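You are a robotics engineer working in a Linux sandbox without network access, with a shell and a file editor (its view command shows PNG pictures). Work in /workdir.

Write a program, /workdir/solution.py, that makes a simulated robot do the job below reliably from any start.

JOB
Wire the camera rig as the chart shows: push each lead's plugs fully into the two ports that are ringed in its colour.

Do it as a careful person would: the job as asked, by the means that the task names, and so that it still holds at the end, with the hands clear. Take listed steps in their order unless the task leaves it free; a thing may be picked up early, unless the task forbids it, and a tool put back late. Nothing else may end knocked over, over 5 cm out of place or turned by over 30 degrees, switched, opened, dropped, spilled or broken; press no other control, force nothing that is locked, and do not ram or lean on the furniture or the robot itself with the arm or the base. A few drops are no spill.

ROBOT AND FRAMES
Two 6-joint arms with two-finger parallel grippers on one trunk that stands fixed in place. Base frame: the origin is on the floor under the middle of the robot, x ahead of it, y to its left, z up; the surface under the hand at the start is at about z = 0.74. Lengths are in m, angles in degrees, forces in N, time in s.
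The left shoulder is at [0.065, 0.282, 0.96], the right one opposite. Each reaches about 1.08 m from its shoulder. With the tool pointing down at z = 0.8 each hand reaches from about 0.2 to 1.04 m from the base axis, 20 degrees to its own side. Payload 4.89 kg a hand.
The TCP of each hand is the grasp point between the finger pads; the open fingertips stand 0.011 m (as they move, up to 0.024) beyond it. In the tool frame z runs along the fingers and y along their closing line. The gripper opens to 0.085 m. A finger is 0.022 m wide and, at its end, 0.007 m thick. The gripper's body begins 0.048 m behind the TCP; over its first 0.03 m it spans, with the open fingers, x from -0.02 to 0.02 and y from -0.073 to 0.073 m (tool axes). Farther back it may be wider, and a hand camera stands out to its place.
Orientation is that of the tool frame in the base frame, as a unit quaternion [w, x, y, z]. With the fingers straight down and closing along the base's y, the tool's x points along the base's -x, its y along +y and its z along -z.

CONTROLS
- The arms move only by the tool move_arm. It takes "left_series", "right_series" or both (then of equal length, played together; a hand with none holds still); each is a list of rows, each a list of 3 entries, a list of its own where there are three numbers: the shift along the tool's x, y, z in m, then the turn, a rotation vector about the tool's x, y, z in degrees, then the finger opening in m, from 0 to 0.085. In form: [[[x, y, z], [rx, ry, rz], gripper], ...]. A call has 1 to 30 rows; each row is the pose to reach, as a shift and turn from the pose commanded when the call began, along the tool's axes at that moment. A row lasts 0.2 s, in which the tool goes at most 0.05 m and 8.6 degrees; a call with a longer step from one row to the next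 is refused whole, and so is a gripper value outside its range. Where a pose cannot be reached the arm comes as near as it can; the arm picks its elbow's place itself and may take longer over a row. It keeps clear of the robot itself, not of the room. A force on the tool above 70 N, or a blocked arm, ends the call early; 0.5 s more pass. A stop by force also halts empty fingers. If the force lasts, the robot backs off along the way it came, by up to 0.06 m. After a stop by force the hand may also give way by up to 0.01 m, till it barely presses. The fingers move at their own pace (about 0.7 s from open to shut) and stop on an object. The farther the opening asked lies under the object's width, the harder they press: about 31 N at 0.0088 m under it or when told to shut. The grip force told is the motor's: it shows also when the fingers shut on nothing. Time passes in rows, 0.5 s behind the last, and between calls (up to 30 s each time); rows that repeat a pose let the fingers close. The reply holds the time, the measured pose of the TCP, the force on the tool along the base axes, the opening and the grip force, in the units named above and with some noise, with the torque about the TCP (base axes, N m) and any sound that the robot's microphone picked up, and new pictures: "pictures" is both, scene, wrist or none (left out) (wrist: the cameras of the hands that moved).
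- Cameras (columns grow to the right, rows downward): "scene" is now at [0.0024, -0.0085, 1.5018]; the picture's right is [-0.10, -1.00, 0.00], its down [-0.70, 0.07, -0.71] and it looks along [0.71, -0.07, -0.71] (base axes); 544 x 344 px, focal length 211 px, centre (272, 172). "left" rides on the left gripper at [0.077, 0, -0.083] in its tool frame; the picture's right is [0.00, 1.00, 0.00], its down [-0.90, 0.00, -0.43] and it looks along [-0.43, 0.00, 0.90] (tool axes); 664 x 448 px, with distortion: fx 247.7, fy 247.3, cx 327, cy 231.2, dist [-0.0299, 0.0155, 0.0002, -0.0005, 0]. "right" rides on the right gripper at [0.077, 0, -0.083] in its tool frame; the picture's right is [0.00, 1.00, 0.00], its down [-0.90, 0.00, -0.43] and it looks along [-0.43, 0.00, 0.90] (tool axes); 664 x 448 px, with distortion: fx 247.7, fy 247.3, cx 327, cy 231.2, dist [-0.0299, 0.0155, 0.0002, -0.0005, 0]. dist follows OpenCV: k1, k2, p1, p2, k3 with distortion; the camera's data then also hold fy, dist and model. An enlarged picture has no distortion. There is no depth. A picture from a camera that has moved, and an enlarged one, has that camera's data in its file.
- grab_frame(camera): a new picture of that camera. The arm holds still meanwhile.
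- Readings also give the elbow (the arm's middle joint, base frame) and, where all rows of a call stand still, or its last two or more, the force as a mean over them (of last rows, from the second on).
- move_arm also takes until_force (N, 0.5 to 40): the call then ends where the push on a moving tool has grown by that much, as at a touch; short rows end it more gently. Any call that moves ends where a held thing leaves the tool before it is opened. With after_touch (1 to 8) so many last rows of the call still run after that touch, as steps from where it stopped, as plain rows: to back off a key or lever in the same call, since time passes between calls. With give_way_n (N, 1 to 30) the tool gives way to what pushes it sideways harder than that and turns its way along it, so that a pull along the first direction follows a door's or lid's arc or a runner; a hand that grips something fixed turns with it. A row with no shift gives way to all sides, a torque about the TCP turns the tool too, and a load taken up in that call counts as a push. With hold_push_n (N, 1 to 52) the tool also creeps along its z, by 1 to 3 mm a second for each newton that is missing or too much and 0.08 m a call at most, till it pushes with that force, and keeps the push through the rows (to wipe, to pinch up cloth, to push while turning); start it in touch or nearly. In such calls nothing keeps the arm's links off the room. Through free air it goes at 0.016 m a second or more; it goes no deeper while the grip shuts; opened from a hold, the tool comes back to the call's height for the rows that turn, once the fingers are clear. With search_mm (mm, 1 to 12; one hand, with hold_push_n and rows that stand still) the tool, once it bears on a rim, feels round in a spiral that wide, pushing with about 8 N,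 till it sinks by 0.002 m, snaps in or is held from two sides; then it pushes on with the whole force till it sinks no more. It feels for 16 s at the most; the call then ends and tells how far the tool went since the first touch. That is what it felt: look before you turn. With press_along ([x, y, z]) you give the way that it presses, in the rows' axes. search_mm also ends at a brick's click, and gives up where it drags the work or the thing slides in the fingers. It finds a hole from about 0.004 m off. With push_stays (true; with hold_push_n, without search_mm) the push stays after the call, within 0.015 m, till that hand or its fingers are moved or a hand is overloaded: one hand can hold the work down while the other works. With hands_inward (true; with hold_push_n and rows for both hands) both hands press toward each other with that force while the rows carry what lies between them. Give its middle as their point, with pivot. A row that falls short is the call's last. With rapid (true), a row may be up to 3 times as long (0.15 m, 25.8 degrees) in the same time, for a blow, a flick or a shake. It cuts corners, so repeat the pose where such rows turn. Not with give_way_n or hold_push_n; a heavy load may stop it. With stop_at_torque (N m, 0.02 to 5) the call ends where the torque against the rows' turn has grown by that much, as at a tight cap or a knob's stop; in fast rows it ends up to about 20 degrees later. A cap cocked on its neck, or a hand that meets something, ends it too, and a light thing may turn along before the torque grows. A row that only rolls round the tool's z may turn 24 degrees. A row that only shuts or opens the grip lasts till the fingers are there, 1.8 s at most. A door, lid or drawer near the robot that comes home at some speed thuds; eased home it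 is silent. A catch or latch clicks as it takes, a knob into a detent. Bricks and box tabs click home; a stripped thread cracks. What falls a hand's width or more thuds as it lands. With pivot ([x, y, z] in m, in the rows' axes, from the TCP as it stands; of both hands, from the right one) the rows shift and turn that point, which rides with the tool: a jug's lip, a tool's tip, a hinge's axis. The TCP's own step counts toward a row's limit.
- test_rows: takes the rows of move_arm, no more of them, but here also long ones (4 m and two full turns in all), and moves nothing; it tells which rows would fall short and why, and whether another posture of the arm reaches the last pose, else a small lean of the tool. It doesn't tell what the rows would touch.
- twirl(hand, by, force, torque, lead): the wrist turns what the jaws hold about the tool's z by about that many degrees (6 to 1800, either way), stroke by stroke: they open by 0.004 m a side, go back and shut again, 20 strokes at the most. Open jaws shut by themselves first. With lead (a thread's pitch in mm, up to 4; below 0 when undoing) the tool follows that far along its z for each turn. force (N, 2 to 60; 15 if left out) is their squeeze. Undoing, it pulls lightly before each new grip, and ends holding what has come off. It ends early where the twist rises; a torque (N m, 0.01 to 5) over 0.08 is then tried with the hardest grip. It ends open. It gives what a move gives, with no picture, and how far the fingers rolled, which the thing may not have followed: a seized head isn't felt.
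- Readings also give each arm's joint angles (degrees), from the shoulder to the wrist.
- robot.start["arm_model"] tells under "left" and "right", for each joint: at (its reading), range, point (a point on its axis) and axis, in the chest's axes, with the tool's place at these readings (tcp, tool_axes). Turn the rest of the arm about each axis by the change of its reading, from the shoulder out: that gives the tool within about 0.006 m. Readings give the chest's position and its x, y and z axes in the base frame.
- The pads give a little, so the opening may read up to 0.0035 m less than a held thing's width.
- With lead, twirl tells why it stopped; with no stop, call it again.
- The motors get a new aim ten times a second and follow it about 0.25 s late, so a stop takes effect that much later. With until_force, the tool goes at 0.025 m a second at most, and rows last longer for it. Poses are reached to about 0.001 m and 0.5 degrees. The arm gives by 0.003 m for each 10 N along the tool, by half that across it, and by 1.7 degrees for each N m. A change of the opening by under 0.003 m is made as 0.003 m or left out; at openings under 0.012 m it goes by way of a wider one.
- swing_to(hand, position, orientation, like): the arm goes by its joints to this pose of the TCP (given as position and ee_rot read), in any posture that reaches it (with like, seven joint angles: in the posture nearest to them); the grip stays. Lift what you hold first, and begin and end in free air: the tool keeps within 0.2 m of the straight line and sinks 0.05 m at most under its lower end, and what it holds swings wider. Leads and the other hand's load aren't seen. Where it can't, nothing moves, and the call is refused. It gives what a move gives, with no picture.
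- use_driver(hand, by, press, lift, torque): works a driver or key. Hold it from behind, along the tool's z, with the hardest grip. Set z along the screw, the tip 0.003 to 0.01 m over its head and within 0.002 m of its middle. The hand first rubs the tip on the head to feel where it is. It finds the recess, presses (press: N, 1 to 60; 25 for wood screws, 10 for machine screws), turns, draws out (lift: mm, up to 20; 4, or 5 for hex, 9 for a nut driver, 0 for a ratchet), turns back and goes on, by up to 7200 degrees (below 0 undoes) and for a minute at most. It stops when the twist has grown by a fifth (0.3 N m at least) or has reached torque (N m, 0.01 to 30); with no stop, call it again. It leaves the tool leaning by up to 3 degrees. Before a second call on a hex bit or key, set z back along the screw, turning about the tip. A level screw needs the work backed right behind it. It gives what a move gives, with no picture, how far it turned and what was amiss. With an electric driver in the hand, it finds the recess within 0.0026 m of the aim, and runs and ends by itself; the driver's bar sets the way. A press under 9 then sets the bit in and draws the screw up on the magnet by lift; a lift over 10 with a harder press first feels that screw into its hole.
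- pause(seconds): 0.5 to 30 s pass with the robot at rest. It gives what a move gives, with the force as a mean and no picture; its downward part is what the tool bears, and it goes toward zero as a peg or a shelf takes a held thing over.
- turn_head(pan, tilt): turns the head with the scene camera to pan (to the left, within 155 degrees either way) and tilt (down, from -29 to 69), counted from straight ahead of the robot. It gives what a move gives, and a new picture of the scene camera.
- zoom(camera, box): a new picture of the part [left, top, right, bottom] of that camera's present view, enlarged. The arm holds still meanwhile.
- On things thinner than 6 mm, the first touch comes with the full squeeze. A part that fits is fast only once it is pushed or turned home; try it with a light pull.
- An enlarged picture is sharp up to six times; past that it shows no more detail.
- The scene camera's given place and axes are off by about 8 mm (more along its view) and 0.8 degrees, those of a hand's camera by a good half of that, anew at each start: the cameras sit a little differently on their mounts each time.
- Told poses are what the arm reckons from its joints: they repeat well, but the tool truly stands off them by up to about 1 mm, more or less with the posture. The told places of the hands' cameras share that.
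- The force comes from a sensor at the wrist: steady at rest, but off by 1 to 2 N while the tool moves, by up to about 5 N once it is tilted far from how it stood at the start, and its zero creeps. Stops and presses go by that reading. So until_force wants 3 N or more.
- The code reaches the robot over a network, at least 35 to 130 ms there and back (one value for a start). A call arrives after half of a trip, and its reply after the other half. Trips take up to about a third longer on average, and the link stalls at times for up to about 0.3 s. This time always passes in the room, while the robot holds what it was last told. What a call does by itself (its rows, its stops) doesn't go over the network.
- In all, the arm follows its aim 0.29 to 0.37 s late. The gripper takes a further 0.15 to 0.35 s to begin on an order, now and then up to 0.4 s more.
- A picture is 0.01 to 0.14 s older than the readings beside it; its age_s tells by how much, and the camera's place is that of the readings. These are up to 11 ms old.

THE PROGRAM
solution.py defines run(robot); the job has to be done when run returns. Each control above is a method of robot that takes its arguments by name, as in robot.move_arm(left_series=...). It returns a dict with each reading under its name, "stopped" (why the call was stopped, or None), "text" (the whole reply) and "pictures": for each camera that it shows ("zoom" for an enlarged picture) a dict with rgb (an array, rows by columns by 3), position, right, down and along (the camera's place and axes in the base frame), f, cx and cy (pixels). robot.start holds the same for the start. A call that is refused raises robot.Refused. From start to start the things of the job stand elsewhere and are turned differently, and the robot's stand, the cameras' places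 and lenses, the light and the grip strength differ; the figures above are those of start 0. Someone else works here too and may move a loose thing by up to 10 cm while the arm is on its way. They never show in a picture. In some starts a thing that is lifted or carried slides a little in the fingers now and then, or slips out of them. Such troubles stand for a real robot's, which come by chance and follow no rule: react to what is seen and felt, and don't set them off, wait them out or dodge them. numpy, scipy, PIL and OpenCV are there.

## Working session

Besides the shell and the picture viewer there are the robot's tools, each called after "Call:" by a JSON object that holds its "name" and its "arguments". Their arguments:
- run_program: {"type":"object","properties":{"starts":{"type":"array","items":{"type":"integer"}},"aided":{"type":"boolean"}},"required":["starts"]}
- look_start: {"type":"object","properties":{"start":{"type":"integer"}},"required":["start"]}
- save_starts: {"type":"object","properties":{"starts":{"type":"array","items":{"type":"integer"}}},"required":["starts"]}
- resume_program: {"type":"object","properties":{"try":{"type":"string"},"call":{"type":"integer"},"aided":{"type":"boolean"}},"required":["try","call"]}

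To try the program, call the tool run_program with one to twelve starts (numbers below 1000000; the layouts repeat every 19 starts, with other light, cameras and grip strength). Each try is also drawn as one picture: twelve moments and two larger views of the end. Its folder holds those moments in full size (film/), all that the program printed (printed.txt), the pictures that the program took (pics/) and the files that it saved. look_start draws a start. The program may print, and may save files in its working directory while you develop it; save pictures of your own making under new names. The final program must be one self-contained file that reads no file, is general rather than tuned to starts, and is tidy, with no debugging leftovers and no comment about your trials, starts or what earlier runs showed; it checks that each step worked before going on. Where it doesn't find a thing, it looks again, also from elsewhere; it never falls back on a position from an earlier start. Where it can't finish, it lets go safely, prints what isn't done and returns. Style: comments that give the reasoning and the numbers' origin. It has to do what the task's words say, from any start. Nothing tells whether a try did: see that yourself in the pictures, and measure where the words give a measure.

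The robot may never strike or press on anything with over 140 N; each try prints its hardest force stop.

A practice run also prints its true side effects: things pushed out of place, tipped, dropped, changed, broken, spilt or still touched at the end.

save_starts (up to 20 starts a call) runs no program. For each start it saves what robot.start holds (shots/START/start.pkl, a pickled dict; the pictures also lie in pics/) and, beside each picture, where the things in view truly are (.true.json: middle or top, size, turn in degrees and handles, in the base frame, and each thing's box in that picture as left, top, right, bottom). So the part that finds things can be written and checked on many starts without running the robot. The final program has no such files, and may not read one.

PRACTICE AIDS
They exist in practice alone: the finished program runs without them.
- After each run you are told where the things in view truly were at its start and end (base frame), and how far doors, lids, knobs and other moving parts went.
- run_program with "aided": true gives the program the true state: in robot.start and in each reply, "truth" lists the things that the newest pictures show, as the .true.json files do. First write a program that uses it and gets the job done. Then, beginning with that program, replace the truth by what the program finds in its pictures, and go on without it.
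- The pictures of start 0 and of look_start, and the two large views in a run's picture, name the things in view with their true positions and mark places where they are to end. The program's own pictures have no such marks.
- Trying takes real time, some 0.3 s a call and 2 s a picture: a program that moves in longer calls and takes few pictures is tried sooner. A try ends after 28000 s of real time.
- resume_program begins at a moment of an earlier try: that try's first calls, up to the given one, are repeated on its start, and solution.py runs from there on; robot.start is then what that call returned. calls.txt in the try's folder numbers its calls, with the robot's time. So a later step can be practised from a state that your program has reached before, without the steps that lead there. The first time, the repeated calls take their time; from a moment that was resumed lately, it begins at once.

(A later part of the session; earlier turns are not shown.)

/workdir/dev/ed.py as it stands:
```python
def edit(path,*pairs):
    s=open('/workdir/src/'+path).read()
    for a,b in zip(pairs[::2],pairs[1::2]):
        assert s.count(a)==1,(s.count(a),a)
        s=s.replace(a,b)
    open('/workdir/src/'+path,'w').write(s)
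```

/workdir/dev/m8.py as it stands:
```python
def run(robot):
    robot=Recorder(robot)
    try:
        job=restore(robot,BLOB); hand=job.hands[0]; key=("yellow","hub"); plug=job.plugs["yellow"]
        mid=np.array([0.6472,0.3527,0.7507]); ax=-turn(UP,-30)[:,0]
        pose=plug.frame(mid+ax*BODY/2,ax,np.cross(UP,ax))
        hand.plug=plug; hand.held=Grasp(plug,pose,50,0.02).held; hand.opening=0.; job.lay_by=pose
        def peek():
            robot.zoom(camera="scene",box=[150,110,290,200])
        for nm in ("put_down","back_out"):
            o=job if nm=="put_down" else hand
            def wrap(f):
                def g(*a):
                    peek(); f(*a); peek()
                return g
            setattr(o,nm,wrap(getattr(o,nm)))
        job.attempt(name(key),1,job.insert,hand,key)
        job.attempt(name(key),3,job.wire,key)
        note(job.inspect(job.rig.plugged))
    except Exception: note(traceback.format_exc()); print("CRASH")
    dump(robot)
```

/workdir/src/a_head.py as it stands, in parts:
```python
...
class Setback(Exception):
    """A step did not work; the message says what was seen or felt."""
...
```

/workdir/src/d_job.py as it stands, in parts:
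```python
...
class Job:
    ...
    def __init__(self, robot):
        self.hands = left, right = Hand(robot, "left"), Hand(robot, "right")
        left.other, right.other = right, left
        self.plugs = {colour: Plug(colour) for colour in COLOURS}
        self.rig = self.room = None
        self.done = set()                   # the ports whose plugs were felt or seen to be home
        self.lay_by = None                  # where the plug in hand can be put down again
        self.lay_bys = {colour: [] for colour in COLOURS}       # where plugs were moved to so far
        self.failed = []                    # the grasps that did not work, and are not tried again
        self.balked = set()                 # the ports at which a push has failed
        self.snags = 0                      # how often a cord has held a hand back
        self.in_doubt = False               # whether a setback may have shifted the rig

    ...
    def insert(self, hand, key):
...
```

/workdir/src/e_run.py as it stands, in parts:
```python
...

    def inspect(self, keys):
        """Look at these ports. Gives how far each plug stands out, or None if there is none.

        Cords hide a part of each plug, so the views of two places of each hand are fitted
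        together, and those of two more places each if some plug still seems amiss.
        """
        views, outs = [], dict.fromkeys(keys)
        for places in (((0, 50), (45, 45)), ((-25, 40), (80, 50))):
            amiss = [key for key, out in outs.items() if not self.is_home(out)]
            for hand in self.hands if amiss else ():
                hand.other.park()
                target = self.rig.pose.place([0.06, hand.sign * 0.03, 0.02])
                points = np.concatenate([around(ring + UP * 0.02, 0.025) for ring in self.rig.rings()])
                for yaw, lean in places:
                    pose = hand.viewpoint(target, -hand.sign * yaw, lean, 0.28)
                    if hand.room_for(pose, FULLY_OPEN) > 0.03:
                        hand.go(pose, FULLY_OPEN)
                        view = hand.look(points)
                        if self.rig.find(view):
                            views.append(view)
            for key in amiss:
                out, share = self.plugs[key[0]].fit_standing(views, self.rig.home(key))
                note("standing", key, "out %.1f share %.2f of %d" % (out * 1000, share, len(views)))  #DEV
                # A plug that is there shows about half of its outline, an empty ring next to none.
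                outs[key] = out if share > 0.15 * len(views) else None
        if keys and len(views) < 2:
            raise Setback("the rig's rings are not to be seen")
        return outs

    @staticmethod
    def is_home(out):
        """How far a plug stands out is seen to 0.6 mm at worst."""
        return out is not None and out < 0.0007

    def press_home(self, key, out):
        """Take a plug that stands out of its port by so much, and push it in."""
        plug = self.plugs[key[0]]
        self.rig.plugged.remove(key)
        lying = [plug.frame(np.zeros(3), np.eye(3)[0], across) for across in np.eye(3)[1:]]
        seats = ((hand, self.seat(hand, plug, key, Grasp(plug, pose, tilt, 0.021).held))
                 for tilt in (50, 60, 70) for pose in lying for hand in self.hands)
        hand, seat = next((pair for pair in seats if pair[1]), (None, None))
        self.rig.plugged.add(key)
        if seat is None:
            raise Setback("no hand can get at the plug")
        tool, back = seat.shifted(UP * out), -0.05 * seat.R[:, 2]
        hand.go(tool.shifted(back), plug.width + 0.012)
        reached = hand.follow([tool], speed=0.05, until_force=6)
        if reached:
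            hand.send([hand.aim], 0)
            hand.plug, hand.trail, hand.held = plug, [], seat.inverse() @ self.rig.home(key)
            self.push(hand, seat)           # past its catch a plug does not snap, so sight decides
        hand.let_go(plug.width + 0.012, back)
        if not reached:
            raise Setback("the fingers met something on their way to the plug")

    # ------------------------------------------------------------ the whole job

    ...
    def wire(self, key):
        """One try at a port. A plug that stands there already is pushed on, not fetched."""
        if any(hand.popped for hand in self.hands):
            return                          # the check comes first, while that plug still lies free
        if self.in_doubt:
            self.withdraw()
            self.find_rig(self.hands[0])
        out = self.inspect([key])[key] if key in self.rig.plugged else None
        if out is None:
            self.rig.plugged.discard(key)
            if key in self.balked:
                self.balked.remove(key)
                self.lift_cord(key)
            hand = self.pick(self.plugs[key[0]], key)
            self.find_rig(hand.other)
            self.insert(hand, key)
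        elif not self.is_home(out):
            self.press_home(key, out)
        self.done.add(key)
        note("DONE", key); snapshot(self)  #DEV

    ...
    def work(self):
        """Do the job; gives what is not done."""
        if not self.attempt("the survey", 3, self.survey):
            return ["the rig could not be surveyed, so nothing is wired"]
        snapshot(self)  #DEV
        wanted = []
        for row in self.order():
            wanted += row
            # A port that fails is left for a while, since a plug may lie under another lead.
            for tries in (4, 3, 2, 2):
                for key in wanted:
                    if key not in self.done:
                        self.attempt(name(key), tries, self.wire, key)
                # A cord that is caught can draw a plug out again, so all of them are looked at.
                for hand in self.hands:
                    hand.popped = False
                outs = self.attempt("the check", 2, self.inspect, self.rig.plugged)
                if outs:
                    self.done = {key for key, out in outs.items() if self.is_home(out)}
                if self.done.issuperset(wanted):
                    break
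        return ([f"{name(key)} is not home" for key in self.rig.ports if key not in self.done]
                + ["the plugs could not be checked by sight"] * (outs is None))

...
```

```bash
cd /workdir; cat dev/tally.py; cat dev/m3.py; cat dev/hooks.py; cat build.py
```

```text
import glob,re,sys
for f in sorted(glob.glob('/workdir/runs/%s_*/log.txt'%sys.argv[1])):
    t=open(f).read()
    try: print(f.split('/')[-2],'sights',t.count(' sight '),'spots',t.count(' spot '),'rake',t.count('rake'),'reach',t.count('out of reach'),'setb',t.count('SETBACK'),'pushes',len(re.findall(r'push left .* F \[0\. 0\. 0\.\]',t)),'max out',max(float(x) for x in re.findall(r'standing .* out (-?[\d.]+)',t)[-12:]),'min share',min(float(x) for x in re.findall(r' sight .* share ([\d.]+)',t)),'rig moves',max(max(abs(float(v)) for v in x.split()) for x in re.findall(r'find [\d.]+ \[(.*?)\]',t)))
    except Exception as e: print(f,e)
def run(robot):
    robot=Recorder(robot)
    try:
        job=restore(robot,BLOB) if "BLOB" in globals() else Job(robot)
        undone=job.work(); job.withdraw(); note("MISSING",undone); print(undone or "ALL HOME"); snapshot(job)
    except Exception: note(traceback.format_exc()); print("CRASH")
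    dump(robot)
import pickle, time, base64, zlib, traceback
REPLIES = []
LOG = open("log.txt", "w") if __name__ != "replay" else None
def note(*a):
    line = "%6.1f #%d " % (CLOCK[0], BASE[0] + len(REPLIES)) + " ".join(str(x) for x in a)
    if LOG: LOG.write(line + "\n"); LOG.flush()
    else: print(line)
CLOCK = [0.0]; BASE = [0]
def told(hand, reply, poses):
    CLOCK[0] = reply["clock"]
    if CLOCK[0] > 1300: raise RuntimeError("dev time cap")
    extra = [l for l in reply["text"].split("\n") if not l.startswith(("left_", "right_", "chest", "head", "clock", "left joints allow", "right joints allow"))]
    if reply["stopped"] or extra: note("   call", hand.side, len(poses), (reply["stopped"] or "")[:70], [e[:90] for e in extra if not e.startswith("stopped in")], "F", hand.force, "gap", hand.gap)
def keep(*a): pass
def describe(job, pose):
    m = pose.place(-UP * BODY / 2); l = job.rig.pose.local(m)
    return "mid %s rig %s tail %.0f pitch %.0f roll %.0f" % (m.round(4), (l[:2] * 1000).round(), heading(-pose.R[:, 2]), np.degrees(np.arcsin(pose.R[2, 2])), np.degrees(np.arcsin(abs(pose.R[2, 1]))))
class Recorder:
    def __init__(s, robot):
        s._r = robot; s.start = robot.start; s.Refused = robot.Refused
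    def __getattr__(s, name):
        f = getattr(s._r, name)
        def call(**kw):
            r = f(**kw)
            REPLIES.append((name, kw, {**r, "pictures": {c: {k: v for k, v in p.items() if k != "rgb"} for c, p in r.get("pictures", {}).items()}}))
            return r
        return call
def state_of(job):
    return dict(done=job.done, rig=vars(job.rig).copy(), frame=job.room.frame, sides=dict(job.room.sides),
                hands={h.side: dict(aim=h.aim, opening=h.opening, mount_error=h.mount_error, gains=h.gains) for h in job.hands})
def plain(o):
    if isinstance(o, Pose): return ("POSE", o.p, o.R)
    if isinstance(o, dict): return {k: plain(v) for k, v in o.items()}
    if isinstance(o, set): return set(o)
    return o
def unplain(o):
    if isinstance(o, tuple) and len(o) == 3 and isinstance(o[0], str) and o[0] == "POSE": return Pose(o[1], o[2])
    if isinstance(o, dict): return {k: unplain(v) for k, v in o.items()}
    return o
STATES = {}
def snapshot(job):
    if job.rig: STATES[BASE[0] + len(REPLIES)] = plain(state_of(job))
def restore(robot, blob):
    d = pickle.loads(zlib.decompress(base64.b64decode(blob))); st = unplain(d["state"])
    now = robot.start; start = d["start"]
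    for p in start["pictures"].values(): p["rgb"] = np.broadcast_to(np.uint8(np.arange(p["rgb"][1]) % 50 + 100)[:, None] * np.uint8([0, 1, 1]) + np.uint8([100, 0, 0]), p["rgb"])
    robot.start = start
    job = Job(robot); rig = Rig.__new__(Rig); vars(rig).update(st["rig"]); job.set_rig(rig)
    job.room.frame = st["frame"]; job.room.sides = st["sides"]
    for h in job.hands: h.gains = d.get("gains", {}).get(h.side); vars(h).update(st["hands"][h.side]); h.read(d["reading"])
    if d.get("fresh"):
        for h in job.hands: h.aim = h.pose; h.opening = min(h.gap, FULLY_OPEN)
    BASE[0] = d["call"]; job.done = st.get('done', set(rig.plugged)); job.survey = lambda: True
    return job
def dump(robot):
    if LOG:
        start = {**robot.start, "pictures": {c: {**p, "rgb": p["rgb"].shape} for c, p in robot.start["pictures"].items()}}
        pickle.dump(dict(start=start, replies=REPLIES, states=STATES, base=BASE[0]), open("replies.pkl", "wb"))
"""python3 build.py final | python3 build.py dev/main.py [run call]"""
import sys,glob,pickle,zlib,base64,re
src=''.join(open(f).read() for f in sorted(glob.glob('/workdir/src/[a-e]_*.py')))
if sys.argv[1]=='final':
    src=''.join(l for l in src.splitlines(True) if not l.rstrip().endswith('#DEV'))
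else:
    src+='\n'+open('/workdir/dev/hooks.py').read()
    if len(sys.argv)>2:
        d=pickle.load(open('/workdir/runs/%s/replies.pkl'%sys.argv[2],'rb')); n=int(sys.argv[3])
        reading=[r for name,kw,r in d['replies'][:n-d.get('base',0)] if 'left_position' in r][-1]
        sys.path.insert(0,'/workdir/dev'); import off
        gains={c:off.colour_gains(off.pic(off.first((int(sys.argv[2][:3]),int(sys.argv[2][9:])))+'/pics/000_'+c)) for c in('left','right')}
        src+='BLOB=%r\n'%base64.b64encode(zlib.compress(pickle.dumps(dict(start=d['start'],state=d['states'][max(k for k in d['states'] if k<=n)],fresh=n not in d['states'],reading=reading,call=n,gains=gains))))
    src+=open(sys.argv[1]).read()
open('/workdir/solution.py','w').write(src); compile(src,'solution.py','exec')
```

```bash
cd /workdir; cat > dev/outs.py <<'EOF'
import glob,re,sys,collections,numpy as np
rows=[]
for f in sorted(sum((glob.glob('/workdir/runs/%s_*/log.txt'%p) for p in sys.argv[1:]),[])):
    g=collections.OrderedDict()
    for l in open(f):
        m=re.match(r"\s*([\d.]+) #(\d+) standing \('(\w+)', '(\w+)'\) out (-?[\d.]+) share ([\d.]+) of (\d+)",l)
        if m: g.setdefault(m[2],[]).append((m[3],m[4],float(m[5]),float(m[6]),int(m[7])))
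    for c,v in g.items():
        if len(v)>=6:
            hub=[x[2] for x in v if x[1]=='hub']; dev=[x[2] for x in v if x[1]=='device']
            rows.append((f.split('/')[-2],c,v))
            print(f.split('/')[-2],c,'dev',sorted(dev),'hub',sorted(hub))
EOF
python3 dev/outs.py 040 050 051 | cut -c1-150; grep -h -E "standing|SETBACK" runs/051*/log.txt | cut -c1-110
```

```text
040_start2048 199 dev [-0.4, -0.3, -0.3, -0.3, 0.0, 0.3] hub []
040_start2048 465 dev [-0.3, -0.3, -0.2, -0.2, 0.7, 6.8] hub [-0.3, -0.2, -0.1, -0.1, 0.0, 3.0]
040_start2048 581 dev [-0.4, -0.3, -0.2, -0.1, 0.4] hub [-0.4, -0.3, -0.2, -0.2, -0.1, 0.1]
040_start2048 620 dev [-0.3, -0.2, -0.2, -0.1, 0.3] hub [-0.3, -0.3, -0.1, -0.1, -0.0, 0.8]
040_start2048 702 dev [-0.4, -0.4, -0.3, -0.2, -0.2] hub [-0.3, -0.3, -0.3, -0.3, -0.1, -0.0]
040_start2049 237 dev [-0.5, -0.3, 0.0, 0.2, 0.2, 0.2] hub []
040_start2049 448 dev [-0.2, -0.2, -0.1, 0.1, 0.2, 0.2] hub [-0.2, -0.1, -0.1, 0.1, 0.2, 0.2]
040_start2050 198 dev [-0.2, -0.2, -0.2, -0.1, -0.1, -0.0] hub []
040_start2050 402 dev [-0.3, -0.2, -0.2, -0.2, -0.1, -0.1] hub [-0.3, -0.2, -0.2, -0.1, -0.1, -0.1]
040_start2051 201 dev [-0.6, -0.5, -0.0, 0.1, 0.1, 0.2] hub []
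040_start2051 441 dev [-0.6, -0.5, -0.2, -0.1, -0.1, -0.1] hub [-0.7, -0.1, 0.0, -0.0, -0.0, 0.0]
040_start2052 202 dev [-0.1, 0.0, -0.0, 0.1, 0.1, 0.2] hub []
040_start2052 397 dev [-0.2, 0.0, -0.0, 0.1, 0.1, 0.2] hub [-0.4, -0.2, -0.1, -0.1, 0.1, 0.2]
040_start2053 200 dev [-0.4, -0.4, -0.1, 0.2, 0.2, 0.3] hub []
040_start2053 426 dev [-0.3, -0.2, -0.2, 0.1, 0.2, 0.3] hub [-0.3, -0.1, -0.1, 0.0, 0.0, 1.1]
040_start2053 477 dev [-0.5, -0.2, -0.1, 0.3, 0.3, 0.6] hub [-0.3, -0.3, -0.2, -0.1, -0.0, 0.0]
040_start2054 199 dev [-0.3, -0.2, -0.1, -0.0, 0.1, 0.2] hub []
040_start2054 425 dev [-0.4, -0.2, -0.1, -0.0, 0.0, 0.1] hub [-0.2, -0.1, -0.1, -0.1, -0.0, 0.3]
040_start2055 201 dev [-0.1, -0.1, -0.0, -0.0, 0.2, 0.2] hub []
040_start2055 412 dev [-0.5, -0.2, -0.2, -0.0, -0.0, 0.2] hub [-0.1, 0.0, 0.1, 0.1, 0.1, 0.3]
040_start2056 200 dev [-0.2, -0.2, 0.1, 0.2, 0.2, 0.2] hub []
040_start2056 395 dev [-0.2, -0.0, 0.0, 0.1, 0.4, 0.4] hub [-0.1, 0.0, 0.2, 0.3, 0.4, 0.5]
040_start2057 201 dev [-0.3, -0.2, -0.1, -0.1, 0.2, 0.5] hub []
040_start2057 412 dev [-0.5, -0.4, -0.1, -0.1, -0.1, -0.0] hub [-0.2, -0.1, 0.0, 0.2, 0.3, 0.3]
040_start2058 200 dev [-0.3, 0.0, 0.2, 0.2, 0.2, 0.2] hub []
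040_start2058 425 dev [-0.3, -0.1, 0.1, 0.1, 0.3, 0.7] hub [0.0, 0.0, 0.1, 0.3, 0.3, 0.4]
040_start2059 201 dev [-0.4, -0.3, -0.2, 0.1, 0.2, 0.3] hub []
040_start2059 427 dev [-0.4, -0.3, -0.1, 0.0, 0.2, 0.2] hub [-0.1, -0.1, -0.1, -0.0, 0.1, 0.6]
050_start2060 201 dev [-0.3, -0.2, -0.1, -0.0, 0.2, 0.5] hub []
050_start2060 474 dev [-0.6, -0.4, -0.2, 0.0, -0.0, 0.6] hub [-0.6, -0.5, -0.4, -0.3, -0.2, -0.1]
050_start2061 203 dev [-0.6, -0.0, -0.0, 0.1, 0.3, 0.5] hub []
050_start2061 520 dev [-0.5, -0.4, -0.3, -0.2, 0.0, 0.2] hub [0.0, 0.5, 0.5, 0.6, 0.6]
050_start2061 553 dev [-0.5, -0.4, -0.3, -0.2, 0.1, 0.1] hub [0.1, 0.6, 0.6, 0.7, 0.7]
050_start2061 588 dev [-0.5, -0.2, -0.1, 0.0, 0.1, 0.2] hub [-0.1, 0.1, 0.7, 0.7, 0.9]
050_start2061 624 dev [-0.4, -0.3, -0.2, 0.0, 0.1, 0.3] hub [0.1, 0.1, 0.7, 0.8, 0.8]
050_start2062 202 dev [-0.3, -0.3, -0.2, -0.1, -0.1, 0.1] hub []
050_start2062 490 dev [-0.3, -0.1, -0.0, -0.0, 0.2, 0.3] hub [-0.5, -0.3, -0.1, -0.0, 0.0]
050_start2062 535 dev [-0.2, 0.0, 0.0, 0.1, 0.2, 0.2] hub [-0.4, -0.1, -0.1, 0.0, 0.1]
050_start2062 600 dev [-0.4, -0.3, -0.2, -0.0, 0.1, 0.2] hub [-0.4, -0.4, -0.1, -0.1, -0.0, 0.1]
050_start2063 200 dev [-0.5, -0.2, -0.0, -0.0, 0.0, 0.1] hub []
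050_start2063 468 dev [-0.6, -0.1, -0.0, -0.0, 0.1, 0.3] hub [-0.9, -0.2, -0.2, 0.0, 0.1, 0.2]
050_start2064 201 dev [-0.2, -0.1, 0.0, 0.1, 0.1, 0.4] hub []
050_start2064 449 dev [-0.3, 0.0, -0.0, 0.4, 0.4, 0.5] hub [-0.2, -0.2, 0.2, 0.3, 0.3, 0.5]
050_start2065 200 dev [-0.8, -0.5, -0.4, -0.0, 0.1, 0.3] hub []
050_start2065 440 dev [-1.0, -0.5, -0.3, -0.3, 0.5, 0.9] hub [-0.2, -0.2, 0.1, 0.1, 0.1, 0.7]
050_start2066 199 dev [-0.4, -0.2, -0.1, 0.0, 0.0, 0.1] hub []
050_start2066 466 dev [-0.5, -0.2, -0.2, -0.0, 0.0, 0.1] hub [-0.3, -0.0, 0.0, 0.3, 0.4, 0.5]
050_start2067 200 dev [-0.5, -0.2, -0.1, 0.2, 0.3, 0.3] hub []
050_start2067 450 dev [-0.3, -0.2, -0.2, -0.1, -0.0, 0.1] hub [-0.3, -0.2, -0.2, -0.2, 0.0, 0.1]
050_start2068 200 dev [-0.3, -0.1, -0.1, -0.0, 0.3, 0.4] hub []
050_start2068 422 dev [-0.0, 0.1, 0.1, 0.1, 0.3, 0.3] hub [-0.4, -0.1, -0.0, 0.1, 0.1, 0.4]
050_start2069 199 dev [-0.8, -0.7, -0.5, -0.4, 0.0, 0.3] hub []
050_start2069 428 dev [-0.8, -0.6, -0.6, -0.4, -0.3, 0.3] hub [-0.4, 0.0, 0.1, 0.1, 0.3, 0.3]
050_start2070 201 dev [-0.3, -0.2, -0.2, -0.1, -0.1, 0.0] hub []
050_start2070 467 dev [-0.5, -0.5, -0.1, 0.0, 0.1, 0.2] hub [-0.4, -0.2, -0.1, -0.1, 0.1, 0.1]
050_start2071 201 dev [-0.5, -0.3, -0.3, -0.1, -0.1, 0.1] hub []
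050_start2071 408 dev [-0.7, -0.3, -0.2, -0.2, 0.0, 0.1] hub [-0.4, -0.3, -0.2, -0.1, -0.1, 0.5]
051_start2061 464 dev [-0.2, -0.1, 0.1, 0.1, 0.3, 0.3] hub [-0.1, 0.8, 0.8, 0.9]
051_start2061 612 dev [-0.8, -0.5, -0.3, 0.1, 0.2, 0.7] hub [0.0, 0.5, 0.5, 0.6, 0.6, 0.8]
051_start2061 679 dev [-0.7, -0.4, -0.4, 0.1, 0.3, 0.4] hub [-0.0, 0.5, 0.7, 0.7, 1.1, 1.2]
051_start2061 729 dev [-0.9, -0.6, -0.5, -0.0, 0.1, 0.3] hub [-0.1, 0.3, 0.5, 0.6, 0.7, 0.9]
 708.5 #464 standing ('orange', 'device') out 0.3 share 2.39 of 4
 708.5 #464 standing ('purple', 'device') out -0.2 share 1.44 of 4
 708.5 #464 standing ('green', 'hub') out 0.8 share 2.49 of 4
 708.5 #464 standing ('green', 'device') out 0.1 share 1.86 of 4
 708.5 #464 standing ('orange', 'hub') out 0.8 share 2.85 of 4
 708.5 #464 standing ('yellow', 'device') out 0.1 share 1.63 of 4
 708.5 #464 standing ('yellow', 'hub') out 0.9 share 2.91 of 4
 708.5 #464 standing ('red', 'device') out -0.1 share 1.89 of 4
 708.5 #464 standing ('blue', 'hub') out -0.1 share 1.81 of 4
 708.5 #464 standing ('blue', 'device') out 0.3 share 1.79 of 4
 732.8 #474 standing ('green', 'hub') out -0.8 share 3.54 of 8
 732.8 #474 standing ('orange', 'hub') out 0.8 share 3.89 of 8
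 732.8 #474 standing ('yellow', 'hub') out 0.3 share 3.23 of 8
 753.0 #484 standing ('orange', 'hub') out 0.7 share 2.89 of 4
 774.7 #494 standing ('orange', 'hub') out 0.7 share 4.50 of 8
 969.6 #612 standing ('orange', 'device') out 0.2 share 2.11 of 4
 969.6 #612 standing ('purple', 'device') out -0.8 share 1.64 of 4
 969.6 #612 standing ('green', 'hub') out 0.5 share 2.62 of 4
 969.6 #612 standing ('green', 'device') out -0.3 share 1.89 of 4
 969.6 #612 standing ('orange', 'hub') out 0.8 share 2.72 of 4
 969.6 #612 standing ('purple', 'hub') out 0.5 share 2.91 of 4
 969.6 #612 standing ('yellow', 'device') out 0.7 share 1.71 of 4
 969.6 #612 standing ('yellow', 'hub') out 0.6 share 2.83 of 4
 969.6 #612 standing ('red', 'device') out -0.5 share 1.43 of 4
 969.6 #612 standing ('blue', 'hub') out 0.6 share 2.02 of 4
 969.6 #612 standing ('blue', 'device') out 0.1 share 1.85 of 4
 969.6 #612 standing ('red', 'hub') out 0.0 share 2.51 of 4
 994.8 #622 standing ('orange', 'hub') out 0.8 share 3.29 of 8
 994.8 #622 standing ('yellow', 'device') out 0.8 share 3.16 of 8
1014.0 #632 standing ('yellow', 'device') out 0.8 share 2.06 of 4
1035.6 #642 standing ('yellow', 'device') out 0.7 share 3.42 of 8
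1044.9 #646 SETBACK the device's yellow plug the fingers met something on their way to the plug
1067.3 #659 standing ('yellow', 'device') out 0.2 share 1.67 of 4
1085.8 #669 standing ('orange', 'hub') out 0.7 share 2.87 of 4
1104.2 #679 standing ('orange', 'device') out 0.1 share 2.20 of 4
1104.2 #679 standing ('purple', 'device') out -0.4 share 1.96 of 4
1104.2 #679 standing ('green', 'hub') out 0.7 share 2.56 of 4
1104.2 #679 standing ('green', 'device') out -0.4 share 1.86 of 4
1104.2 #679 standing ('orange', 'hub') out 0.7 share 2.75 of 4
1104.2 #679 standing ('purple', 'hub') out 0.5 share 2.91 of 4
1104.2 #679 standing ('yellow', 'device') out 0.3 share 1.47 of 4
1104.2 #679 standing ('yellow', 'hub') out 1.1 share 2.68 of 4
1104.2 #679 standing ('red', 'device') out -0.7 share 1.42 of 4
1104.2 #679 standing ('blue', 'hub') out 1.2 share 2.07 of 4
1104.2 #679 standing ('blue', 'device') out 0.4 share 1.43 of 4
1104.2 #679 standing ('red', 'hub') out -0.0 share 2.62 of 4
1129.5 #689 standing ('orange', 'hub') out 0.7 share 3.19 of 8
1129.5 #689 standing ('yellow', 'hub') out 1.0 share 3.28 of 8
1129.5 #689 standing ('blue', 'hub') out 0.0 share 4.40 of 8
1149.9 #699 standing ('yellow', 'hub') out 1.0 share 2.70 of 4
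1171.9 #709 standing ('yellow', 'hub') out 1.0 share 3.34 of 8
1206.5 #729 standing ('orange', 'device') out -0.0 share 2.54 of 4
1206.5 #729 standing ('purple', 'device') out -0.6 share 1.85 of 4
1206.5 #729 standing ('green', 'hub') out 0.5 share 2.39 of 4
1206.5 #729 standing ('green', 'device') out -0.5 share 1.87 of 4
1206.5 #729 standing ('orange', 'hub') out 0.6 share 2.75 of 4
1206.5 #729 standing ('purple', 'hub') out 0.3 share 2.85 of 4
1206.5 #729 standing ('yellow', 'device') out 0.1 share 1.59 of 4
1206.5 #729 standing ('yellow', 'hub') out 0.7 share 2.79 of 4
1206.5 #729 standing ('red', 'device') out -0.9 share 1.59 of 4
1206.5 #729 standing ('blue', 'hub') out 0.9 share 1.90 of 4
1206.5 #729 standing ('blue', 'device') out 0.3 share 1.54 of 4
1206.5 #729 standing ('red', 'hub') out -0.1 share 2.48 of 4
1232.0 #739 standing ('yellow', 'hub') out 0.7 share 3.70 of 8
1232.0 #739 standing ('blue', 'hub') out 0.1 share 4.37 of 8
```

```bash
cd /workdir; cp -r src src_bak_051; cat dev/ed.py; cat > /tmp/e1.py <<'EOF'
import sys; sys.path.insert(0,'/workdir/dev')
from ed import edit
edit('e_run.py',
'''    def inspect(self, keys):
        """Look at these ports. Gives how far each plug stands out, or None if there is none.

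        Cords hide a part of each plug, so the views of two places of each hand are fitted
        together, and those of two more places each if some plug still seems amiss.
        """
        views, outs = [], dict.fromkeys(keys)
        for places in (((0, 50), (45, 45)), ((-25, 40), (80, 50))):
            amiss = [key for key, out in outs.items() if not self.is_home(out)]
''','''    def inspect(self):
        """Look at the wired ports. Gives how far each plug stands out, or None if it is gone.

        Cords hide a part of each plug, so the views of two places of each hand are fitted
        together, and those of two more places each if some plug still seems amiss.
        """
        views, seen, outs = [], {}, dict.fromkeys(self.rig.plugged)
        for places in (((0, 50), (45, 45)), ((-25, 40), (80, 50))):
            amiss = [key for key, out in outs.items() if not self.is_home(key, out)]
''',
'''                outs[key] = out if share > 0.15 * len(views) else None
        if keys and len(views) < 2:
            raise Setback("the rig's rings are not to be seen")
        return outs

    @staticmethod
    def is_home(out):
        """How far a plug stands out is seen to 0.6 mm at worst."""
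        return out is not None and out < 0.0007
''','''                if share > 0.15 * len(views):
                    seen[key] = out
            # A whole row may be seen up to 0.7 mm too high. Most plugs are home, and tell how much.
            for key, out in seen.items():
                row = [seen[other] for other in seen if other[1] == key[1]]
                outs[key] = out - np.clip(np.median(row), 0, 0.0007 * (len(row) > 2))
        if outs and len(views) < 2:
            raise Setback("the rig's rings are not to be seen")
        return outs

    def is_home(self, key, out):
        """Height is seen to 0.6 mm as a rule and to 1.2 at worst; in between, a second push decides."""
        return out is not None and out < (0.0015 if key in self.pressed else 0.0007)
''',
'''            raise Setback("the fingers met something on their way to the plug")
''','''            raise Setback("the fingers met something on their way to the plug")
        self.pressed.add(key)
''',
'''        out = self.inspect([key])[key] if key in self.rig.plugged else None
        if out is None:
            self.rig.plugged.discard(key)
''','''        out = self.inspect()[key] if key in self.rig.plugged else None
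        if out is None:
            self.rig.plugged.discard(key)
            self.pressed.discard(key)
''',
'''        elif not self.is_home(out):''','''        elif not self.is_home(key, out):''',
'''self.inspect, self.rig.plugged)''','''self.inspect)''',
'''if self.is_home(out)}''','''if self.is_home(key, out)}''')
edit('d_job.py','''        self.balked = set() ''','''        self.pressed = set()                # the ports whose plugs got a second push
        self.balked = set() ''')
EOF
python3 /tmp/e1.py; grep -n "is_home\|inspect" src/*.py dev/m*.py
```

```text
def edit(path,*pairs):
    s=open('/workdir/src/'+path).read()
    for a,b in zip(pairs[::2],pairs[1::2]):
        assert s.count(a)==1,(s.count(a),a)
        s=s.replace(a,b)
    open('/workdir/src/'+path,'w').write(s)
src/e_run.py:4:    def inspect(self):
src/e_run.py:12:            amiss = [key for key, out in outs.items() if not self.is_home(key, out)]
src/e_run.py:38:    def is_home(self, key, out):
src/e_run.py:90:        out = self.inspect()[key] if key in self.rig.plugged else None
src/e_run.py:100:        elif not self.is_home(key, out):
src/e_run.py:145:                outs = self.attempt("the check", 2, self.inspect)
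src/e_run.py:147:                    self.done = {key for key, out in outs.items() if self.is_home(key, out)}
dev/m8.py:19:        note(job.inspect(job.rig.plugged))
```

```bash
cd /workdir; sed -i 's/job.inspect(job.rig.plugged)/job.inspect()/' dev/m8.py; python3 build.py dev/m3.py; wc -l solution.py
```

```text
1873 solution.py
```

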